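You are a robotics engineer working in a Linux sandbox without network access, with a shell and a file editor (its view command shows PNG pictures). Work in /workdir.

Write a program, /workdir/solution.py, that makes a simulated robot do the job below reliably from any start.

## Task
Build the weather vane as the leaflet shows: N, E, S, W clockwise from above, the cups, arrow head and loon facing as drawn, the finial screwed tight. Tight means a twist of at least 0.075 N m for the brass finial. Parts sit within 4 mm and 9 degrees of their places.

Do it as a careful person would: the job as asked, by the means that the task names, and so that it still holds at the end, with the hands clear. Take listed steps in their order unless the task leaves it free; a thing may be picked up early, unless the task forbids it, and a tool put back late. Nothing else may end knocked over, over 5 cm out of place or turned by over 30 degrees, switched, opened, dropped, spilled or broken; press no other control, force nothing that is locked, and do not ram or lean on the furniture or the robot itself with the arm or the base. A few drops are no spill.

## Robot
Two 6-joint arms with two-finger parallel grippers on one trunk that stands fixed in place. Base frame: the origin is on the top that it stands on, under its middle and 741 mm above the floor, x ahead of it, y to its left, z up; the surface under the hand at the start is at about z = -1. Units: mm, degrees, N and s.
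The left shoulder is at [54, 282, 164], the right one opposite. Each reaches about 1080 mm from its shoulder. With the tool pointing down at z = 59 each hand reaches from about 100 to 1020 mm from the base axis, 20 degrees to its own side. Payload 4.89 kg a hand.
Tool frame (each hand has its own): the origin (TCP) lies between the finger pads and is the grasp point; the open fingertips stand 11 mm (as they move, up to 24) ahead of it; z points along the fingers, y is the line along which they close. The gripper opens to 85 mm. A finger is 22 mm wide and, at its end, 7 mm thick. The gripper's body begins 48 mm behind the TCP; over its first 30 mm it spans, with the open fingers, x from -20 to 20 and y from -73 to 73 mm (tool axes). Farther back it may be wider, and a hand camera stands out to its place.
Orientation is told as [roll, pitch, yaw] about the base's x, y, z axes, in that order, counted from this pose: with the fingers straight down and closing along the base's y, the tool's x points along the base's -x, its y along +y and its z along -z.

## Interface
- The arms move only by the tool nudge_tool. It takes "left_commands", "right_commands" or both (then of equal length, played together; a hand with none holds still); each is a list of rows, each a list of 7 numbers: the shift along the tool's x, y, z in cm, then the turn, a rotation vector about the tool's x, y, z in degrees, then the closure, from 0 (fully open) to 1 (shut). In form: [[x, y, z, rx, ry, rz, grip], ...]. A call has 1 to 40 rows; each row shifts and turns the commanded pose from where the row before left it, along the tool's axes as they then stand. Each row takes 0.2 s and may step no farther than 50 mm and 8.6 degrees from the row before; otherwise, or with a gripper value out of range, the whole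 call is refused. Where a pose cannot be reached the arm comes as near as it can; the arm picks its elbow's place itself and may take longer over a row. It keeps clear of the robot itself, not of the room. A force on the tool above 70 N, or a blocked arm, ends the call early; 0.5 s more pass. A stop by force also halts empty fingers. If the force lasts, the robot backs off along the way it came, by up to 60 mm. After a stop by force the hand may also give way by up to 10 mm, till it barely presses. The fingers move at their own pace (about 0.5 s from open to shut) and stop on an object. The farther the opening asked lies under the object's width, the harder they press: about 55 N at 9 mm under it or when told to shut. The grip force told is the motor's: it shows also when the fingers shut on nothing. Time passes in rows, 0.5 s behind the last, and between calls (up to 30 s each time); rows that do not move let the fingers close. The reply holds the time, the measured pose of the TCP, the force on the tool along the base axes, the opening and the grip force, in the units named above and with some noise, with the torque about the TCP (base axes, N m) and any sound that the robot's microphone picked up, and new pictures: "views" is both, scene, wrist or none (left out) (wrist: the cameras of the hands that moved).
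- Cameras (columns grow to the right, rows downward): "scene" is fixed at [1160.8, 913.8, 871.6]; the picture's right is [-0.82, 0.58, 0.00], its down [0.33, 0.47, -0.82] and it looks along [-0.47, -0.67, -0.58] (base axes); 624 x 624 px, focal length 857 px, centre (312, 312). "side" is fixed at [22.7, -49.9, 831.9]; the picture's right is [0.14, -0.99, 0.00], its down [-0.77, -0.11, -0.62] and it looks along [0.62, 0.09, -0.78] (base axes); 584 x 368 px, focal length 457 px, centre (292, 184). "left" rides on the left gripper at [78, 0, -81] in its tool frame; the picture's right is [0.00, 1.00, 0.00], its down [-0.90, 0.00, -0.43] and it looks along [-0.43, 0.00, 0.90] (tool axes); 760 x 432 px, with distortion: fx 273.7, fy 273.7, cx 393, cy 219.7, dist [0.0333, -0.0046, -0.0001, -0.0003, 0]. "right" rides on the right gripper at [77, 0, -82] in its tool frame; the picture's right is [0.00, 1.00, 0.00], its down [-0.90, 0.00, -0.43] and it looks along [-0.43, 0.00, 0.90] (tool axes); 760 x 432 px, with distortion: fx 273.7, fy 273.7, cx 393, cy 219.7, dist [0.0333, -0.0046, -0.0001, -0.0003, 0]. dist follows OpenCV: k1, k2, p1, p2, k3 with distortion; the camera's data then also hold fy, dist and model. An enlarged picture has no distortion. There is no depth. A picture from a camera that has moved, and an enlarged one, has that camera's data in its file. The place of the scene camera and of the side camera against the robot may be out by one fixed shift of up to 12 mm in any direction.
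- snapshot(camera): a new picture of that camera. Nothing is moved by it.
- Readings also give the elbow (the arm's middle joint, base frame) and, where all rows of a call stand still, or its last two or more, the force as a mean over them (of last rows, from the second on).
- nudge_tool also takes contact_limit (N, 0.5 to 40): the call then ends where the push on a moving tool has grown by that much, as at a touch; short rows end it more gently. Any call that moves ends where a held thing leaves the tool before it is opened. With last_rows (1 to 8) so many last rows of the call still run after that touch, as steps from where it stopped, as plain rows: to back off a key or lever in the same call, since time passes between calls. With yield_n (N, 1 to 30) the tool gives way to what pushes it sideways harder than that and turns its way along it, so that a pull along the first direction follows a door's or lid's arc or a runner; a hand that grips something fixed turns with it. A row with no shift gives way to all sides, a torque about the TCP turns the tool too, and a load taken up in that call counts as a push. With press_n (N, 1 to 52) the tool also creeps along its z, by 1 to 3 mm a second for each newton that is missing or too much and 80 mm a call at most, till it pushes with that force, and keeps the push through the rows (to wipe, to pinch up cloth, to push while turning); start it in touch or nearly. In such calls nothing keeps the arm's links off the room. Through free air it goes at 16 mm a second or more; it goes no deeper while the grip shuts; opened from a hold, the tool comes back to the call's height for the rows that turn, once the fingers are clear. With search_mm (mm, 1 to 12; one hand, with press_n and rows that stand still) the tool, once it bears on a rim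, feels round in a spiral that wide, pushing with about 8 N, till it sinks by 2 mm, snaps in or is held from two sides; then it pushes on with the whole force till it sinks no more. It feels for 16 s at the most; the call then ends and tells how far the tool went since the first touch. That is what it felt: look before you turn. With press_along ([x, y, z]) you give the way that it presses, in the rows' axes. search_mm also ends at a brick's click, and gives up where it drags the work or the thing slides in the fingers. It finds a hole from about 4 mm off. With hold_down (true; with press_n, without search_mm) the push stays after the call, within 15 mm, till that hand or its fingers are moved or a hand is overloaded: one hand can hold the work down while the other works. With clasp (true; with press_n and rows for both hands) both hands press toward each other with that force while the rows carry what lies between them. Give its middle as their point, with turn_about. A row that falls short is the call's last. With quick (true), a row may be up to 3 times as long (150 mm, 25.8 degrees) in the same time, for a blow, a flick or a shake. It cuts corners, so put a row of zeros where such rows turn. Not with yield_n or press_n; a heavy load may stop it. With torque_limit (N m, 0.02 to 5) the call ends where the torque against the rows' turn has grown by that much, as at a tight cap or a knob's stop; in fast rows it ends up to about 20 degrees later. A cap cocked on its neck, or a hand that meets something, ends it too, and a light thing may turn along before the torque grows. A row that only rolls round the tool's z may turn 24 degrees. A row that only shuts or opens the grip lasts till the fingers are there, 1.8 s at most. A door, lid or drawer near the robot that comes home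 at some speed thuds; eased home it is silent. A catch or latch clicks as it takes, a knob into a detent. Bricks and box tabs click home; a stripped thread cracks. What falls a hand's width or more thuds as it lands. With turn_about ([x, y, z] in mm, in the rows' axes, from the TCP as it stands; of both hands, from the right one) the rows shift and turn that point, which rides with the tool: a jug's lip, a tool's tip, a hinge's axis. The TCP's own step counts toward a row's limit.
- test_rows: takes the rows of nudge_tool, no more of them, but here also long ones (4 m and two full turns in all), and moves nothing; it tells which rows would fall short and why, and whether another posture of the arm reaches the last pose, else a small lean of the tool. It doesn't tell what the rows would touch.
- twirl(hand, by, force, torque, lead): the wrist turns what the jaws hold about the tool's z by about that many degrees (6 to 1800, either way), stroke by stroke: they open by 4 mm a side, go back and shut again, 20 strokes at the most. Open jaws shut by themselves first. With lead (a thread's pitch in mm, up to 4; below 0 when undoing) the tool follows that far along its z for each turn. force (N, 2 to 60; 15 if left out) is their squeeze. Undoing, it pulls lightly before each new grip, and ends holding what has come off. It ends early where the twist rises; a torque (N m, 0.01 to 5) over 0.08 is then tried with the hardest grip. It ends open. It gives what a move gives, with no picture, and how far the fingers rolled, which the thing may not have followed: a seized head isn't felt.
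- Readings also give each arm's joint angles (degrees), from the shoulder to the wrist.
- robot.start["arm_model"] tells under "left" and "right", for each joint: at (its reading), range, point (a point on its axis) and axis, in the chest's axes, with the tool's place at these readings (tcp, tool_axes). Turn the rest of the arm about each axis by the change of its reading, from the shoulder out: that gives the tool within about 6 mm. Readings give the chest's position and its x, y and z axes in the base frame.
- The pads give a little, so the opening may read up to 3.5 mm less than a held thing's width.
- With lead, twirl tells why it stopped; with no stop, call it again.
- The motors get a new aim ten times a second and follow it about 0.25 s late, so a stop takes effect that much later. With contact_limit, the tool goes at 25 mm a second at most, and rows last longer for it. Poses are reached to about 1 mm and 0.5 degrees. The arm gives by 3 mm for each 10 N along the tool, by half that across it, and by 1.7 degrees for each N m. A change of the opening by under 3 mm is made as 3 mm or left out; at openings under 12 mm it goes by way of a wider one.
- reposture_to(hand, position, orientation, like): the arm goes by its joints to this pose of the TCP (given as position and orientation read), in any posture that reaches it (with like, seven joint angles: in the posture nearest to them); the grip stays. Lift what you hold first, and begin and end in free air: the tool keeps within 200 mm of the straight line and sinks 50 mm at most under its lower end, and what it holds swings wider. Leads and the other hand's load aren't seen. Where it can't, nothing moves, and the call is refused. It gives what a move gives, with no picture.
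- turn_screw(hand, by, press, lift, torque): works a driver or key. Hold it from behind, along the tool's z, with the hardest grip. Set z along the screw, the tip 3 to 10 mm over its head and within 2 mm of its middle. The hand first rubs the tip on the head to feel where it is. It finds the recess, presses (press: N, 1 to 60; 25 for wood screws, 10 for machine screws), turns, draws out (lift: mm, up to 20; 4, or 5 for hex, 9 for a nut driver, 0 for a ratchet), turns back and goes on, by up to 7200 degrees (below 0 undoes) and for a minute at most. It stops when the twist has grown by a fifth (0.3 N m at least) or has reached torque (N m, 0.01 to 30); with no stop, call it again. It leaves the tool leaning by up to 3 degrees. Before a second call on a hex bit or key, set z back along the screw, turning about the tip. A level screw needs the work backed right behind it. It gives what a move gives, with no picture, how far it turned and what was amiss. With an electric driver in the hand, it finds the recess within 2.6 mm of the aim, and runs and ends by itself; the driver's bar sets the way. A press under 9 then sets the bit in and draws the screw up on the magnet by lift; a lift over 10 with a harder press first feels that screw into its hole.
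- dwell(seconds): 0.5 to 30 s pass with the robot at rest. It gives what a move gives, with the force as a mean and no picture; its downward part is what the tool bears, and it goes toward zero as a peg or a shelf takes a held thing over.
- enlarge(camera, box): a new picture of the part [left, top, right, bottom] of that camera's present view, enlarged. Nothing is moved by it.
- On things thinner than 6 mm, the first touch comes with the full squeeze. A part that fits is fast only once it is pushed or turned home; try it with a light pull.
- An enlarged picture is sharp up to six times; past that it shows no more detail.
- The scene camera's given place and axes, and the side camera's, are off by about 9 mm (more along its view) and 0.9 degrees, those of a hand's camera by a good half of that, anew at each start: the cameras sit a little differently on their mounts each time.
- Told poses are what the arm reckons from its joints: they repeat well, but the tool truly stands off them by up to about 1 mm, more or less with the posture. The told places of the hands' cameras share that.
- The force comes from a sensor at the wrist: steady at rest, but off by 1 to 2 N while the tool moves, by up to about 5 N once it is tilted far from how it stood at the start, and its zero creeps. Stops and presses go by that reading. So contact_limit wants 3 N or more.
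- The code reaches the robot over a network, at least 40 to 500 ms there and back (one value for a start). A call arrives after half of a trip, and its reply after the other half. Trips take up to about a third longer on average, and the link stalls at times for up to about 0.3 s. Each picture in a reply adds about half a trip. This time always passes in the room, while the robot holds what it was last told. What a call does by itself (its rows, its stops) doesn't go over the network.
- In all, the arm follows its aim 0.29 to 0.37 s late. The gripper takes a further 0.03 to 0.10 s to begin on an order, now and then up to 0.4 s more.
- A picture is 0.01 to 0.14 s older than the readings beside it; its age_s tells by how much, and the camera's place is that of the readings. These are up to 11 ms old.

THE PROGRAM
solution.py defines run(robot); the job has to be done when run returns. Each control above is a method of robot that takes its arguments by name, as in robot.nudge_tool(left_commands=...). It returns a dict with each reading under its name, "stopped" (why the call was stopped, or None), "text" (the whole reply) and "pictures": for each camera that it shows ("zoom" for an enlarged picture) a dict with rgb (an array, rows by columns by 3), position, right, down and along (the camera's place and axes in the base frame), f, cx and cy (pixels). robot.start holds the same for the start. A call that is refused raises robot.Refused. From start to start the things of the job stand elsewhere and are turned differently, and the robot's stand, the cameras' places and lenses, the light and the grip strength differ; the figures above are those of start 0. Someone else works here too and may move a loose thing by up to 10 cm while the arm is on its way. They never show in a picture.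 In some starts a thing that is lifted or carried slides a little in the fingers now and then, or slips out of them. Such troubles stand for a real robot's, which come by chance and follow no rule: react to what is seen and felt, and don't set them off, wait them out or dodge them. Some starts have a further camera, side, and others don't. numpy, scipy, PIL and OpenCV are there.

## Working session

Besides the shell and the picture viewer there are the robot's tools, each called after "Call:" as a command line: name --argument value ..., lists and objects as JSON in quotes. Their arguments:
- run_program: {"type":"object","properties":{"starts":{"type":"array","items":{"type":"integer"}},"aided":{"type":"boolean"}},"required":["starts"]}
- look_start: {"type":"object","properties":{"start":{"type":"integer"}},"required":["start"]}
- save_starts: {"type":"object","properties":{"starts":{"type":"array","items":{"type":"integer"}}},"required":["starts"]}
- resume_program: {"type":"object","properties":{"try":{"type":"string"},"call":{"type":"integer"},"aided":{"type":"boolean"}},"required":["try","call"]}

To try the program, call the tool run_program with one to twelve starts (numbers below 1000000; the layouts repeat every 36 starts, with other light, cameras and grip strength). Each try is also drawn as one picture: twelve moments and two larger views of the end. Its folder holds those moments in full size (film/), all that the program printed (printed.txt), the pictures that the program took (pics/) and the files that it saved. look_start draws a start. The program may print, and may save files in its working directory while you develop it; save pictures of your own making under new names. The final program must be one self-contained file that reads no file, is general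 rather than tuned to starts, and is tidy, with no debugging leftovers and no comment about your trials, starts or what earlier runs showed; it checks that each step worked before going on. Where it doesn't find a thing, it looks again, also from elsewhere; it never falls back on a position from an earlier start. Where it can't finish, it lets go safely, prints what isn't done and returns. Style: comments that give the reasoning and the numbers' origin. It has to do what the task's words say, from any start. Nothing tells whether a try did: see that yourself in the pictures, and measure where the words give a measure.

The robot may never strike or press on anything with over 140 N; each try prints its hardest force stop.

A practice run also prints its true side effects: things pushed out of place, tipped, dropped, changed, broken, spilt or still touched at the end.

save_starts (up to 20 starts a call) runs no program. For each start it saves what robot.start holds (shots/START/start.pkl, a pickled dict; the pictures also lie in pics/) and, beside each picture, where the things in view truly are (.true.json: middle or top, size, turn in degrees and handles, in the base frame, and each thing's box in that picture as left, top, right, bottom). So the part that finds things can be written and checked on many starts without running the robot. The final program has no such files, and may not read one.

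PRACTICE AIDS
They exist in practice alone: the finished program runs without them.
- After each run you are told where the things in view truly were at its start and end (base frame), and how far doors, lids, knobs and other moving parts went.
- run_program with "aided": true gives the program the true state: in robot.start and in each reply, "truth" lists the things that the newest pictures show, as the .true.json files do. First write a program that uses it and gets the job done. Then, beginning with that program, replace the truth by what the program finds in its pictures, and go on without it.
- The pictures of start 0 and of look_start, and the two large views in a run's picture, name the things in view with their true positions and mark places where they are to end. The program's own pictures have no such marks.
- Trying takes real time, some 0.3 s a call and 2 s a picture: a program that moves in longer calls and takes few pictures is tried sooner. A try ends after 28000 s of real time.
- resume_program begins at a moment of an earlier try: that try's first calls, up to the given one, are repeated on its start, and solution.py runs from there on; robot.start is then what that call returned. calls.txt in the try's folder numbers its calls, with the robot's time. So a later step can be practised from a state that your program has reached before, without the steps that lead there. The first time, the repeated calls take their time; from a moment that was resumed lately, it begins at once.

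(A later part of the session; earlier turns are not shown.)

View /workdir/w/o1.png

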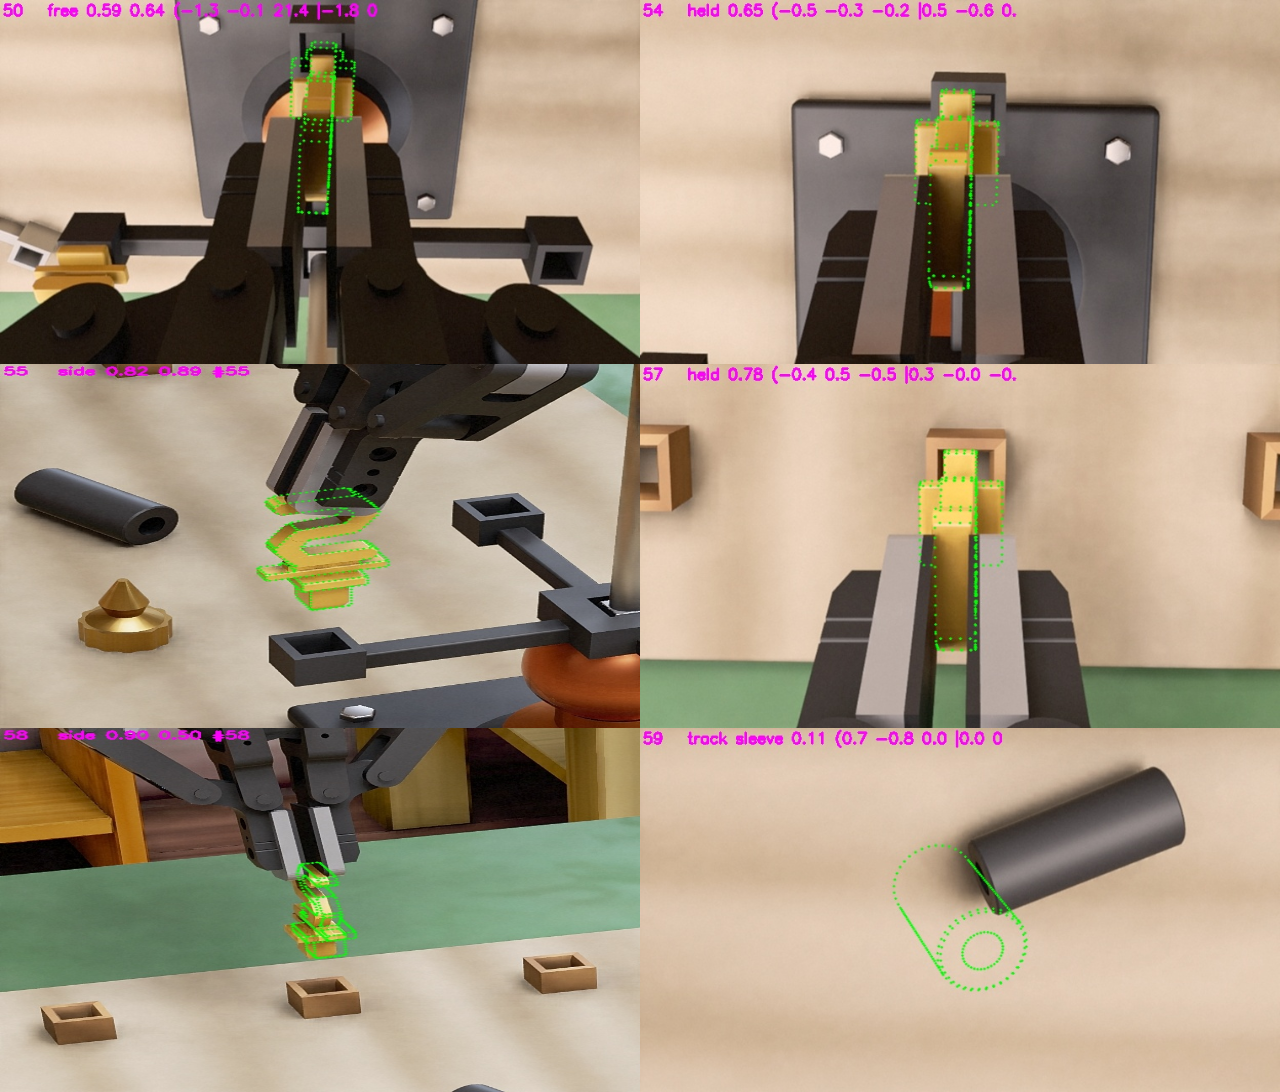

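View /workdir/w/o.png

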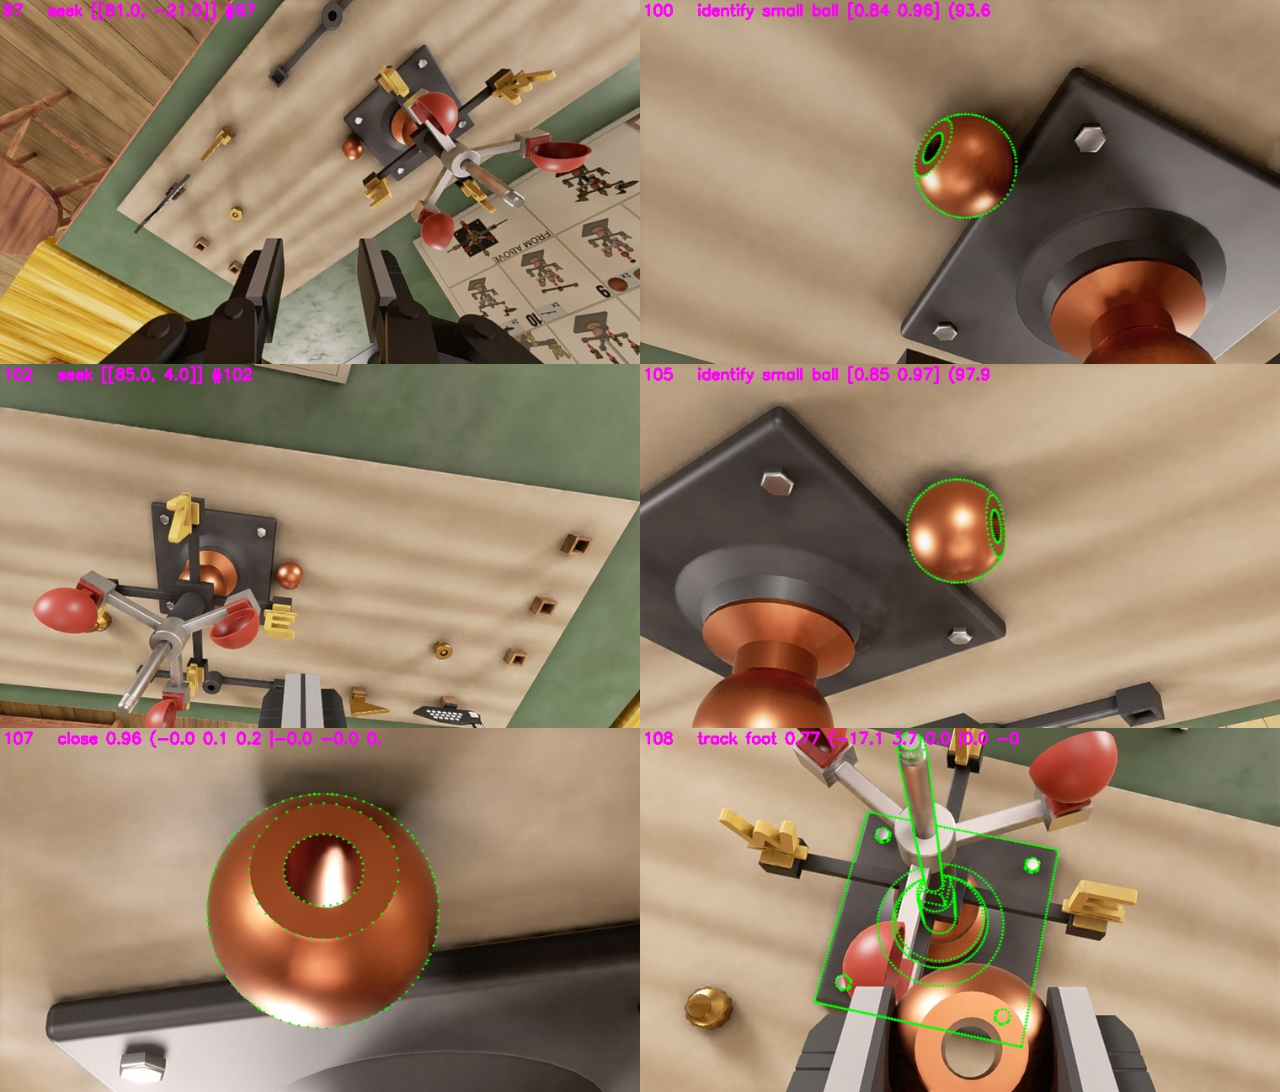

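```bash
cd /workdir && wc -l src/*.py && cat src/g_build.py
```

```text
   176 src/a_geometry.py
   236 src/b_parts.py
   284 src/c_vision.py
   242 src/d_arm.py
   197 src/e_world.py
   480 src/f_job.py
   495 src/g_build.py
    76 src/z_dev.py
  2186 total


# ------------------------------------------------------------------------------------------------
# Building
# ------------------------------------------------------------------------------------------------

HOVER = 12.0  # a part waits this high over the mast's tip or a socket's mouth
DROP = 5.0  # where the fingers have no room, a part that is well in may fall the last bit
PUSH = 40.0  # pushed farther, a part would turn and leave the fingertips
STROKE = 35  # the fingers may roll this far from square to the bar before they near the loon's beak
ASKEW = 6.0  # degrees: the 9 allowed, less three times the error of a measurement
PATIENCE = 1000  # seconds after which a step isn't tried again; one try takes 60, with a search 300
TIGHT = 0.125  # N m: the 0.075 asked for, and five times the error of a mean reading


class Job(Bench):
    def persist(self, action, *arguments, tries=3):
        """Do something, and after a mishap try again."""
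        began = max(arm.clock for arm in self.arms)
        for left in reversed(range(tries)):
            try:
                return action(*arguments)
            except Mishap as mishap:
                log("!!", str(mishap))  # dev
                snap(self, "_%d" % _calls[0])  # dev
                self.take_stock()
                if not left or self.worker.clock > began + PATIENCE:
                    raise
                print(f"Trying again, since {mishap}.")

    def take_stock(self):
        """Let things come to rest, feel whether the load is still there, and back off from a tight spot."""
        reply = self.robot.dwell(seconds=3)
        for arm in self.arms:
            arm.read(reply)
            if arm.load and not arm.feels_something():
                part = arm.load.part
                part.last_seen, arm.load = arm.tool @ arm.load.held, None
                log("!! lost at", inverse(self.board) @ part.last_seen)  # dev
                arm.open_to(arm.gap + 2 * PLAY)
                if part.is_over_target(part.last_seen):
                    part.place = part.target
            if self.room(arm).clearance(arm.tool) < 2:
                arm.follow([shifted(arm.tool, (0, 0, 30))], contact_limit=5)

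    def measure_foot(self):
        self.find_foot()
        self.calibrate(self.right)
        self.find_leaflet()
        self.calibrate(self.left)
        self.calibrate_scene()

    def prepare(self):
        for arm in self.arms:
            arm.go(shifted(arm.tool, (0, 0, 450 - arm.tool[2, 3])), self.parking(arm), speed=240)
        self.persist(self.find_leaflet)
        self.persist(self.measure_foot)
        self.leaflet_home = self.leaflet.place
        for design, (_, carrier, seat) in zip(designs(), steps()):
            carrier = next(thing for thing in (self.foot, *self.parts) if thing.name == carrier)
            self.parts.append(Part(design, self.scale, carrier, seat))
        self.persist(self.survey)

    # Taking a part, and setting it down

    def plan(self, arm, part, targets, depth):
        plan = choose_grasp(self.room(arm, [part], part.middle), part, part.place, targets, depth + HOVER)
        log("plan", part.name, arm.name, *(("tilts", tilt_of(plan.pick @ plan.grasp), tilt_of(plan.put @ plan.grasp), "cam", (plan.pick @ plan.grasp)[2, 0], "width", plan.width, "pinch", plan.pinch) if plan else ()))  # dev
        return plan

    def straddle(self, part, plan):
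        """Bring the open fingers down round a part, after a last look at it. Tells whether they got there."""
        arm, part.place = plan.arm, plan.pick
        if arm.gap > plan.width + 2 * PLAY:
            arm.open_to(plan.width + 2 * PLAY)
        self.travel(arm, shifted(plan.pick @ plan.grasp, (0, 0, RISE)))
        arm.open_to(plan.width + 2 * PLAY)
        sight = self.sight(arm, part)
        place, score = confirm(sight, part.shape, [part.place], ON_LEVEL)
        log("  close", score, inverse(part.place) @ place, sight[0], part.shape, place)  # dev
        if score < SURE:
            part.place = None
            raise Mishap(f"the {part.name} is no longer where it was")
        part.place = part.last_seen = place
        tool = place @ plan.grasp
        arm.follow([shifted(tool, (0, 0, RISE - 10)), tool], contact_limit=5)
        if distance(arm.tool, tool)[0] > 3:
            return False
        arm.settle(tool)
        return True

    def take(self, part, plan):
        arm, is_down = plan.arm, self.straddle(part, plan)
        place, part.place = part.place, None
        if is_down:
            arm.open_to(plan.width - 9)  # the full squeeze
        log("  shut", arm.gap, plan.width, inverse(place @ plan.grasp) @ arm.tool, arm.force)  # dev
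        if not (is_down and arm.feels_something() and arm.gap < plan.width + 3):
            arm.open_to(plan.width + 2 * PLAY)
            arm.go(shifted(place @ plan.grasp, (0, 0, RISE)), speed=50)
            raise Mishap(f"the fingers missed the {part.name}")
        arm.load = Load(part, inverse(arm.tool) @ place, plan.pinch)
        arm.go(shifted(arm.tool, (0, 0, 30)), speed=40)

    @staticmethod
    def draw_off(arm):
        """A load that is on the mast, or in its socket, has to go straight up before it goes anywhere else."""
        part, place = arm.load.part, arm.tool @ arm.load.held
        way = (part.target - place)[2, 3] + part.depth + HOVER
        if part.is_over_target(place) and way > 2:
            arm.go(shifted(arm.tool, way * UP), contact_limit=12)

    def see_load(self, arm):
        """Measure how the part sits in the fingers. Tells whether it could be made out.

        It slides in the plane of the pads, which the hand's own camera sees edge on, so the room's
        camera looks too. It counts as having slid only where that fits the pictures clearly better.
        """
        load = arm.load
        shape, frame, place = load.part.shape, arm.tool @ pose(load.pinch), arm.tool @ load.held
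        sights = [(arm.look(carry(place, shape.corners), margin=12), [arm.fingers])]
        place, score = refine(sights, shape, place, (0.3, 1, 0.3, 0.3, 0.3, 1), frame=frame)
        log("  held", score, inverse(arm.tool) @ place @ inverse(load.held), arm.gap, sights[0][0], shape, place)  # dev
        if self.scene:
            view = self.scene.look(carry(place, shape.corners), margin=20)
            screens = [(hand_shape(round(arm.gap)), arm.tool), *placed(self.things([self.leaflet]))]
            if Outline(view, shape, place, screens).shown > 0.25:
                sights.append((view, screens))
            log("  side", Outline(view, shape, place, screens).shown, agreement(view, shape, place, screens), view, shape, arm.tool, place)  # dev
        best = np.mean([agreement(view, shape, place, screens) for view, screens in sights])
        # Most likely it has sunk; less so, tipped between the pads; least, done both by much.
        sunk = [pose(mm * way) for mm in (0, 6, 12, 18) for way in (UP, -frame[2, :3])]
        tipped = [pose(turn=turn * Y_AXIS) for turn in (0, 12, -12, 24, -24)]
        both = [pose((x, 0, z)) @ turn for x, z, turn in product((0, 8, -8), (0, 8, -8), tipped)]
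        for moves, turning in ((sunk, 0), (tipped[:3], 8), (both, 8)):
            if moves is both and score > SURE + 0.05:
                break
            starts = [frame @ move @ inverse(frame) @ place for move in moves]
            slid, better = best_fit(sights, shape, starts, (4, 1, 4, 1.5, turning, 3), narrowing(6), frame)
            log("  free", best, better, inverse(frame) @ slid @ inverse(load.held) @ pose(load.pinch), *(("!! slid", sights[0][0], shape, slid) if better > best + 0.1 / len(sights) else ()))  # dev
            from_hand = agreement(sights[0][0], shape, slid, sights[0][1])
            if better > best + 0.1 / len(sights) and from_hand > score - 0.02:
                place, score, best = slid, from_hand, better
        if score > SURE - 0.05:
            load.held = inverse(arm.tool) @ place
        return score > SURE - 0.05

    def lower(self, arm, target, depth):
        """Let the load down from over the target till it bears. Tells how far short (mm) it stays."""
        seat = target @ inverse(arm.load.held)
        entry = shifted(seat, (0, 0, depth + 4))
        arm.go(shifted(seat, (0, 0, depth + HOVER)), entry, speed=50)
        arm.settle(entry)
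        # Slowly where it enters and where it comes to bear: a stop takes a third of a second.
        stops = [np.inf]
        for height, speed, force in ((max(depth - 6, 5), 6, 6), (5, 25, 9), (-1.5, 6, 6)):
            while (arm.tool - seat)[2, 3] > height + 2:
                goal = shifted(arm.tool, (0, 0, (seat - arm.tool)[2, 3] + height))
                stopped = arm.follow([goal], speed, contact_limit=force)
                log("  down", height, inverse(target) @ arm.tool @ arm.load.held, arm.force, arm.gap)  # dev
                if not stopped:
                    break
                # Rubbing on the mast stops it too, but not twice at the same height.
                stops.append((arm.tool - seat)[2, 3])
                if stops[-1] < 2 or stops[-1] > stops[-2] - 2 or not arm.feels_something():
                    return stops[-1]
        return (arm.tool - seat)[2, 3]

    def let_go(self, arm, rise):
        part = arm.load.part
        part.place = part.last_seen = arm.tool @ arm.load.held
        arm.load = None
        arm.open_to(arm.gap + 2 * PLAY)
        self.withdraw(arm, max(rise, RISE))

    @staticmethod
    def withdraw(arm, rise):
        back = arm.tool @ pose((0, 0, -12))
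        arm.go(back, shifted(back, (0, 0, 15)), speed=50)
        arm.go(shifted(back, (0, 0, rise)), speed=120)

    def set_down(self, arm, place):
        """Put the load on the table, or back into its holder."""
        part = arm.load.part
        self.draw_off(arm)
        self.travel(arm, shifted(place @ inverse(arm.load.held), (0, 0, PEG + HOVER + 8)))
        self.see_load(arm)
        self.lower(arm, place, PEG)
        self.let_go(arm, 0)
        part.place = None  # it may have settled otherwise

    def openness(self, part, spots):
        """How far each spot is from the other things and from the board's edge; off the board, below zero."""
        gaps = self.from_above(part).query(spots[:, :2])[0]
        return np.where([self.is_off_board(spot) for spot in spots], -gaps, gaps)

    def push(self, arm, part):
        """With no room round a part, the shut fingertips push it towards the open. Tells if they could."""
        centre, level = carry(part.place, part.shape.skin.mean(0)), part.corners[:, 2].min()
        ways, fingers = circle(PUSH, 0, 24), fingers_shape(0)
        arm.open_to(0)
        room, others = self.room(arm, (), centre), self.room(arm, [part], centre)
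        room.level = others.level = room.level - 3  # so that the part and the tips count as clear of the table
        needed = min(others.round_shape(part.shape, part.place), 3) - 1
        for way in ways[np.argsort(-self.openness(part, centre + ways))]:
            if any(others.round_shape(part.shape, shifted(part.place, way * k / 8)) < needed for k in range(1, 9)):
                continue
            for tilt, yaw in product((0, 30, 45, 60), range(90, 450, 30)):
                tool = tool_axes(np.degrees(np.arctan2(way[1], way[0])) + yaw, tilt)
                lowest = carry(tool, fingers.corners)[:, 2].min()
                tool[:3, 3] = *(centre - tool[:3, 2] * fingertip(0))[:2], level + 2 - lowest
                behind = (shifted(tool, -away * unit(way)) for away in np.arange(10, part.shape.radius + 25, 2))
                start = next((tool for tool in behind if room.round_shape(fingers, tool) > 3), None)
                if (start is not None and all(room.clearance(shifted(start, z * UP)) > 3 for z in (0, 15, 30, RISE))
                        and all(others.clearance(shifted(start, way * k / 4)) > 3 for k in range(1, 5))):
                    log("push", part.name, carry(inverse(self.board), centre + way)[:2], tilt, yaw)  # dev
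                    self.travel(arm, shifted(start, RISE * UP))
                    part.place, part.last_seen = None, shifted(part.place, way)
                    if not arm.follow([start], contact_limit=5):
                        arm.follow([shifted(start, way)], speed=15, contact_limit=6)
                        arm.go(start, speed=50)
                    arm.go(shifted(start, RISE * UP))
                    return True
        return False

    def shift(self, arm, part):
        """Lay a part anew: on its stand, else in the open and so that it can be taken on. Tells if it could."""
        spots = grid(self.board, (-320, 321), (-130, 101), 20)
        spot = spots[np.argmax(self.openness(part, spots) - np.linalg.norm(spots - part.middle, axis=1) / 8)]
        goals, stands = [(part.lookalikes(shifted(part.target, DROP * UP)), PEG)], []
        if part.stand and part.stand.place is not None:
            stands.append([shifted(part.stand.place, DROP * UP * bool(part.fold)) @ spin(yaw) @ part.laid_out
                           for yaw in range(0, 360, 90)])
            goals.insert(0, (stands[0], PEG))
        room = self.room(arm, [part])

        def leads_on(place):
            return part.carrier is self.foot or any(
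                choose_grasp(room, part, place, targets, depth + HOVER) for targets, depth in goals)

        def has_room(yaw):
            return room.round_shape(part.shape, pose(spot + 4 * UP) @ spin(yaw) @ part.layings()[0]) > 3

        def in_the_open():
            for rest in part.layings():
                places = [pose(spot) @ spin(yaw) @ rest for yaw in range(0, 360, 45) if has_room(yaw)]
                if places and self.plan(arm, part, places, PEG):
                    yield from ([place] for place in places if leads_on(place))

        for targets in chain(stands, in_the_open()):
            plan = self.plan(arm, part, targets, PEG)
            if plan:
                self.take(part, plan)
                self.set_down(arm, plan.put)
                return True
        return False

    def take_for_target(self, arm, part):
        for drop in (part.thread, max(part.thread, DROP)):
            target = shifted(part.target, drop * UP)
            plan = self.plan(arm, part, part.lookalikes(target), part.depth - drop)
            if plan:
                turn = inverse(target) @ plan.put
                plan.grasp, plan.pick = turn @ plan.grasp, plan.pick @ inverse(turn)
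                self.take(part, plan)
                return True
        return False

    def fetch(self, part):
        """Take it so that it can be brought to its place; one that lies badly is moved or turned first."""
        for _ in range(4):
            for arm in self.nearest_first(part.middle):
                self.make_room(arm)
                if self.take_for_target(arm, part):
                    return
                if self.shift(arm, part) or self.push(arm, part):
                    break
            else:
                break
            self.find_lost(part)
        part.place = None
        raise Mishap(f"there is no way to bring the {part.name} to its place")

    # Putting a part on the vane

    def lookout(self, arm, hover, carrier):
        """A pose near the hovering one from which the camera sees past the load to foot and carrier."""
        room, options = self.room(arm), []
        back = unit(hover[:3, 0] * (-1, -1, 0))
        offsets = [away * back for away in (0, 40, 80, 120, 160, -60)] + [y * hover[:3, 1] for y in (50, -50, 90, -90)]
        for offset in (offset + up * UP for offset in offsets for up in (20, 60)):
            tool = shifted(hover, offset)
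            if room.clearance(tool) > 14:
                shown = min(self.shown(arm, self.foot, tool), 0.5) + min(self.shown(arm, carrier, tool), 0.6)
                options.append((shown - np.linalg.norm(offset) / 600, tool))
        return max(options, key=lambda option: option[0], default=(0, hover))[1]

    def put(self, arm):
        load, part = arm.load, arm.load.part

        def over(height):
            return shifted(part.target @ inverse(load.held), (0, 0, height))

        self.draw_off(arm)
        self.travel(arm, self.lookout(arm, over(part.depth + HOVER), part.carrier))
        self.see_vane(arm, self.foot, part.carrier)
        self.travel(arm, over(part.depth + HOVER + 8))
        if not arm.feels_something() or not self.see_load(arm):
            raise Mishap(f"the {part.name} isn't in the fingers as it was")
        room, hand = self.room(arm), hand_shape(round(arm.gap))
        blocked = [height + 1 for height in (*range(12), *np.arange(12, part.depth + HOVER, 8))
                   if room.round_shape(hand, over(height)) < 0.3 or room.round_arm(over(height)) < -8]
        drop = max(blocked, default=0)
        if drop > max(DROP, part.thread) + 2:
            raise Mishap(f"the {part.name} has slid too far in the fingers")
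        short = drop + self.lower(arm, shifted(part.target, (0, 0, drop)), part.depth - drop)
        if not arm.feels_something():
            raise Mishap(f"the {part.name} slipped out")
        if short > max(part.thread + 2.5, drop + 1.5, DROP):
            raise Mishap(f"the {part.name} caught {short:.0f} mm over its place")
        if part.thread:
            mast = pose(part.target[:3, 3])
            turned_on = [mast @ spin(-yaw) @ inverse(mast) @ arm.tool for yaw in range(0, STROKE + 1, 5)]
            hand = hand_shape(round(arm.gap + 2 * PLAY))
            arm.go(arm.tool, *takewhile(lambda tool: min(room.round_shape(hand, tool), room.round_arm(tool)) > 2,
                                        turned_on))
        self.let_go(arm, part.depth + HOVER)
        part.place = part.target

    def screw(self, arm, finial):
        """Turn the finial home in short strokes; twirl's long ones would sweep the loon round."""
        finial.place = shifted(finial.target, (0, 0, finial.depth))
        if not self.track(arm, finial, (0.7, 0.7, 5, 1, 1, 0), 6):
            finial.place = None
            raise Mishap("the finial isn't on the mast")
        width, bar = finial.pinches[0][2], next(part for part in self.parts if part.name == "bar")
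        # The pads end 3 mm over its seat, off the bar's hub; it slides down between them as it turns.
        ways = [pose(finial.target[:3, 3]) @ spin(yaw_of(bar.place) + yaw) @ pose((0, 0, fingertip(width) + 3))
                @ STRAIGHT_DOWN for yaw in (0, 180)]
        ways = [tool for tool in ways if all(arm.chain.solve(tool @ spin(yaw)) is not None
                                             for yaw in range(-STROKE, STROKE + 1, 5))]
        if not ways:
            raise Mishap("the wrist can't roll far enough over the finial")
        square_on = min(ways, key=lambda tool: distance(tool, arm.tool)[1])
        self.travel(arm, shifted(square_on, (0, 0, RISE)))
        arm.open_to(width + 8)
        arm.go(square_on, contact_limit=5)
        zero, squeeze = arm.mean_twist(), 3  # a light squeeze: the pads slip before the thread can strip
        for _ in range(55):  # its 9 mm of thread at 1.25 mm a turn take up to 37 strokes
            arm.go(square_on @ spin(-STROKE), speed=20)
            arm.open_to(width - squeeze)
            stopped = arm.send([spin(2 * STROKE / 10)] * 10, torque_limit=0.07)
            log("  stroke", inverse(square_on) @ arm.tool, arm.force, arm.twist, arm.gap)  # dev
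            is_there = arm.feels_something()
            twist = self.tighten(arm, square_on @ spin(STROKE), zero) if stopped and is_there else zero
            arm.open_to(width + 8)
            if stopped:
                zero = arm.mean_twist()  # the sensor's zero creeps
                log("  twist", twist, zero)  # dev
            twist -= zero
            if twist > TIGHT or not is_there:
                break
            if twist > 0.08:  # the pads have slipped
                squeeze = min(squeeze + 1, 9)
        arm.go(square_on, shifted(square_on, (0, 0, RISE)), speed=50)
        finial.place = finial.target
        if twist <= TIGHT:
            raise Mishap("the finial doesn't come tight")
        print(f"The finial is tight, at {twist:.2f} N m.")

    @staticmethod
    def tighten(arm, end, zero):
        """Turn on degree by degree, and tell the highest twist that lasted for three readings.

        A push of 5 N helps to keep the foot from turning along.
        """
        arm.send([pose((0, 0, 1))] * 2)
        twists, enough = [zero] * 3, zero + TIGHT + 0.02
        while distance(arm.tool, end)[1] > 2 and len(twists) < 3 * STROKE and np.mean(twists[-3:]) < enough:
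            arm.send([spin(0.5 * (twists[-1] < enough + 0.01))] * 2)
            twists.append(arm.twist)
            log("  step", arm.twist, arm.force)  # dev
            if len(twists) == 8 and np.mean(twists[-4:]) < zero + 0.05:  # it was only a rough spot in the thread
                break
        return np.convolve(twists, np.ones(3) / 3, "valid").max()

    def check_seat(self, arm, part):
        part.seated, expected = True, part.place  # seated, it goes along with the arm that carries it
        if part.carrier is not self.foot:
            self.see_vane(arm, part.carrier)
        expected = shifted(expected, (part.place - expected)[2, 3] * UP)  # an arm's dip is seen well, its roll less so
        has_arms = part.carrier is self.foot and part.fold
        if not self.track(arm, part, *((ON_MAST, 4, 0) if has_arms else (IN_SEAT, 2, None, [expected]))):
            part.place = None
        if part.place is None or not part.is_home(part.place):
            part.seated = False
            raise Mishap(f"the {part.name} isn't at its place")

    def straighten(self, part):
        """Lead an ornament round the mast, with the arm that carries it, till both are turned as drawn.

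        The fingers stay just off its faces: a grip would jam it, and jerk the others out of their sockets.
        """
        arm, carrier, mast = self.worker, part.carrier, pose(self.foot.place[:3, 3])
        swing = wrap(yaw_of(carrier.target) - yaw_of(carrier.place))
        twist = wrap(yaw_of(part.target) - yaw_of(part.place))
        if max(abs(swing), abs(twist), abs(swing + twist)) < ASKEW:
            return
        plan = self.plan(arm, part, [part.place], 0)
        log("!! askew", part.name, swing, twist)  # dev
        if not plan or plan.width != part.pinches[0][2]:
            return
        place, part.seated = part.place, False
        if self.straddle(part, plan):
            arm.open_to(plan.width + 1)
            untwisted = pose(place[:3, 3], twist * UP) @ pose(-place[:3, 3]) @ arm.tool
            arc = [mast @ spin(yaw) @ inverse(mast) for yaw in np.linspace(0, swing, 2 + int(abs(swing) / 4))]
            room = self.room(arm, [carrier, *(other for other in self.parts if other.carrier is carrier)])
            arc = arc[:1] + list(takewhile(lambda turn: room.clearance(turn @ untwisted) > 2, arc[1:]))
            arm.follow([turn @ untwisted for turn in arc], speed=8, contact_limit=5)
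            self.relocate(carrier, arc[-1] @ carrier.place)
            arm.open_to(plan.width + 2 * PLAY)
        part.place = part.target
        self.withdraw(arm, RISE)
        self.check_seat(arm, part)

    def fit(self, part):
        """Go on with a step from wherever it stands."""
        if self.worker.load and self.worker.load.tries >= 2:
            self.set_down(self.worker, part.last_seen)
        if not self.worker.load:
            self.find_lost(part)
            if not part.is_home(part.place):
                self.fetch(part)
        if self.worker.load:
            self.worker.load.tries += 1
            self.put(self.worker)
        if part.thread:
            self.screw(self.worker, part)
        self.check_seat(self.worker, part)
        if part.carrier is not self.foot:
            self.straighten(part)

    def find_lost(self, needed):
        """A part whose place isn't known may be in the hand's way, so each is sought, though only one is needed."""
        for part in (needed, *self.parts):
            if part.place is None and not part.was_sought:
                self.find(part)
        if needed.place is None:
            for part in self.parts:  # it may have been taken for another, so all the loose ones are sought anew
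                if not part.seated:
                    part.place = None
            self.survey()
        if needed.place is None:
            needed.was_sought = False
            raise Mishap(f"the {needed.name} is not to be seen")

    def inspect(self):
        """Look over what stands loose in the vane's sockets: fit() leaves alone what still sits well."""
        self.left.has_heard_thud = self.right.has_heard_thud = False
        for part in self.parts:
            if part.seated and part.carrier is not self.foot:
                self.persist(self.fit, part, tries=6)

    def tidy_up(self):
        if self.worker.load:
            self.set_down(self.worker, self.worker.load.part.last_seen)
        if self.leaflet_home is not None:
            self.move_leaflet(self.leaflet_home)
        for arm in self.arms:
            self.park(arm)

    def build(self):
        self.prepare()
        for part in self.parts:
            if part.seated: continue  # dev
            snap(self)  # dev
            self.persist(self.fit, part, tries=10)
            if part is self.parts[-1] or any(arm.has_heard_thud for arm in self.arms):
                self.inspect()
        if any(arm.has_heard_thud for arm in self.arms):
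            self.inspect()

    def run(self):
        for stage in (self.build, lambda: self.persist(self.tidy_up)):
            try:
                stage()
            except (Mishap, self.robot.Refused) as mishap:
                print(f"Stopped, since {mishap}.")
        undone = [part.name for part in self.parts if not part.seated] if self.parts else ["all parts"]
        print(f"Not fitted: {', '.join(undone)}." if undone else "The weather vane is built.")


def run(robot):
    Job(robot).run()
```

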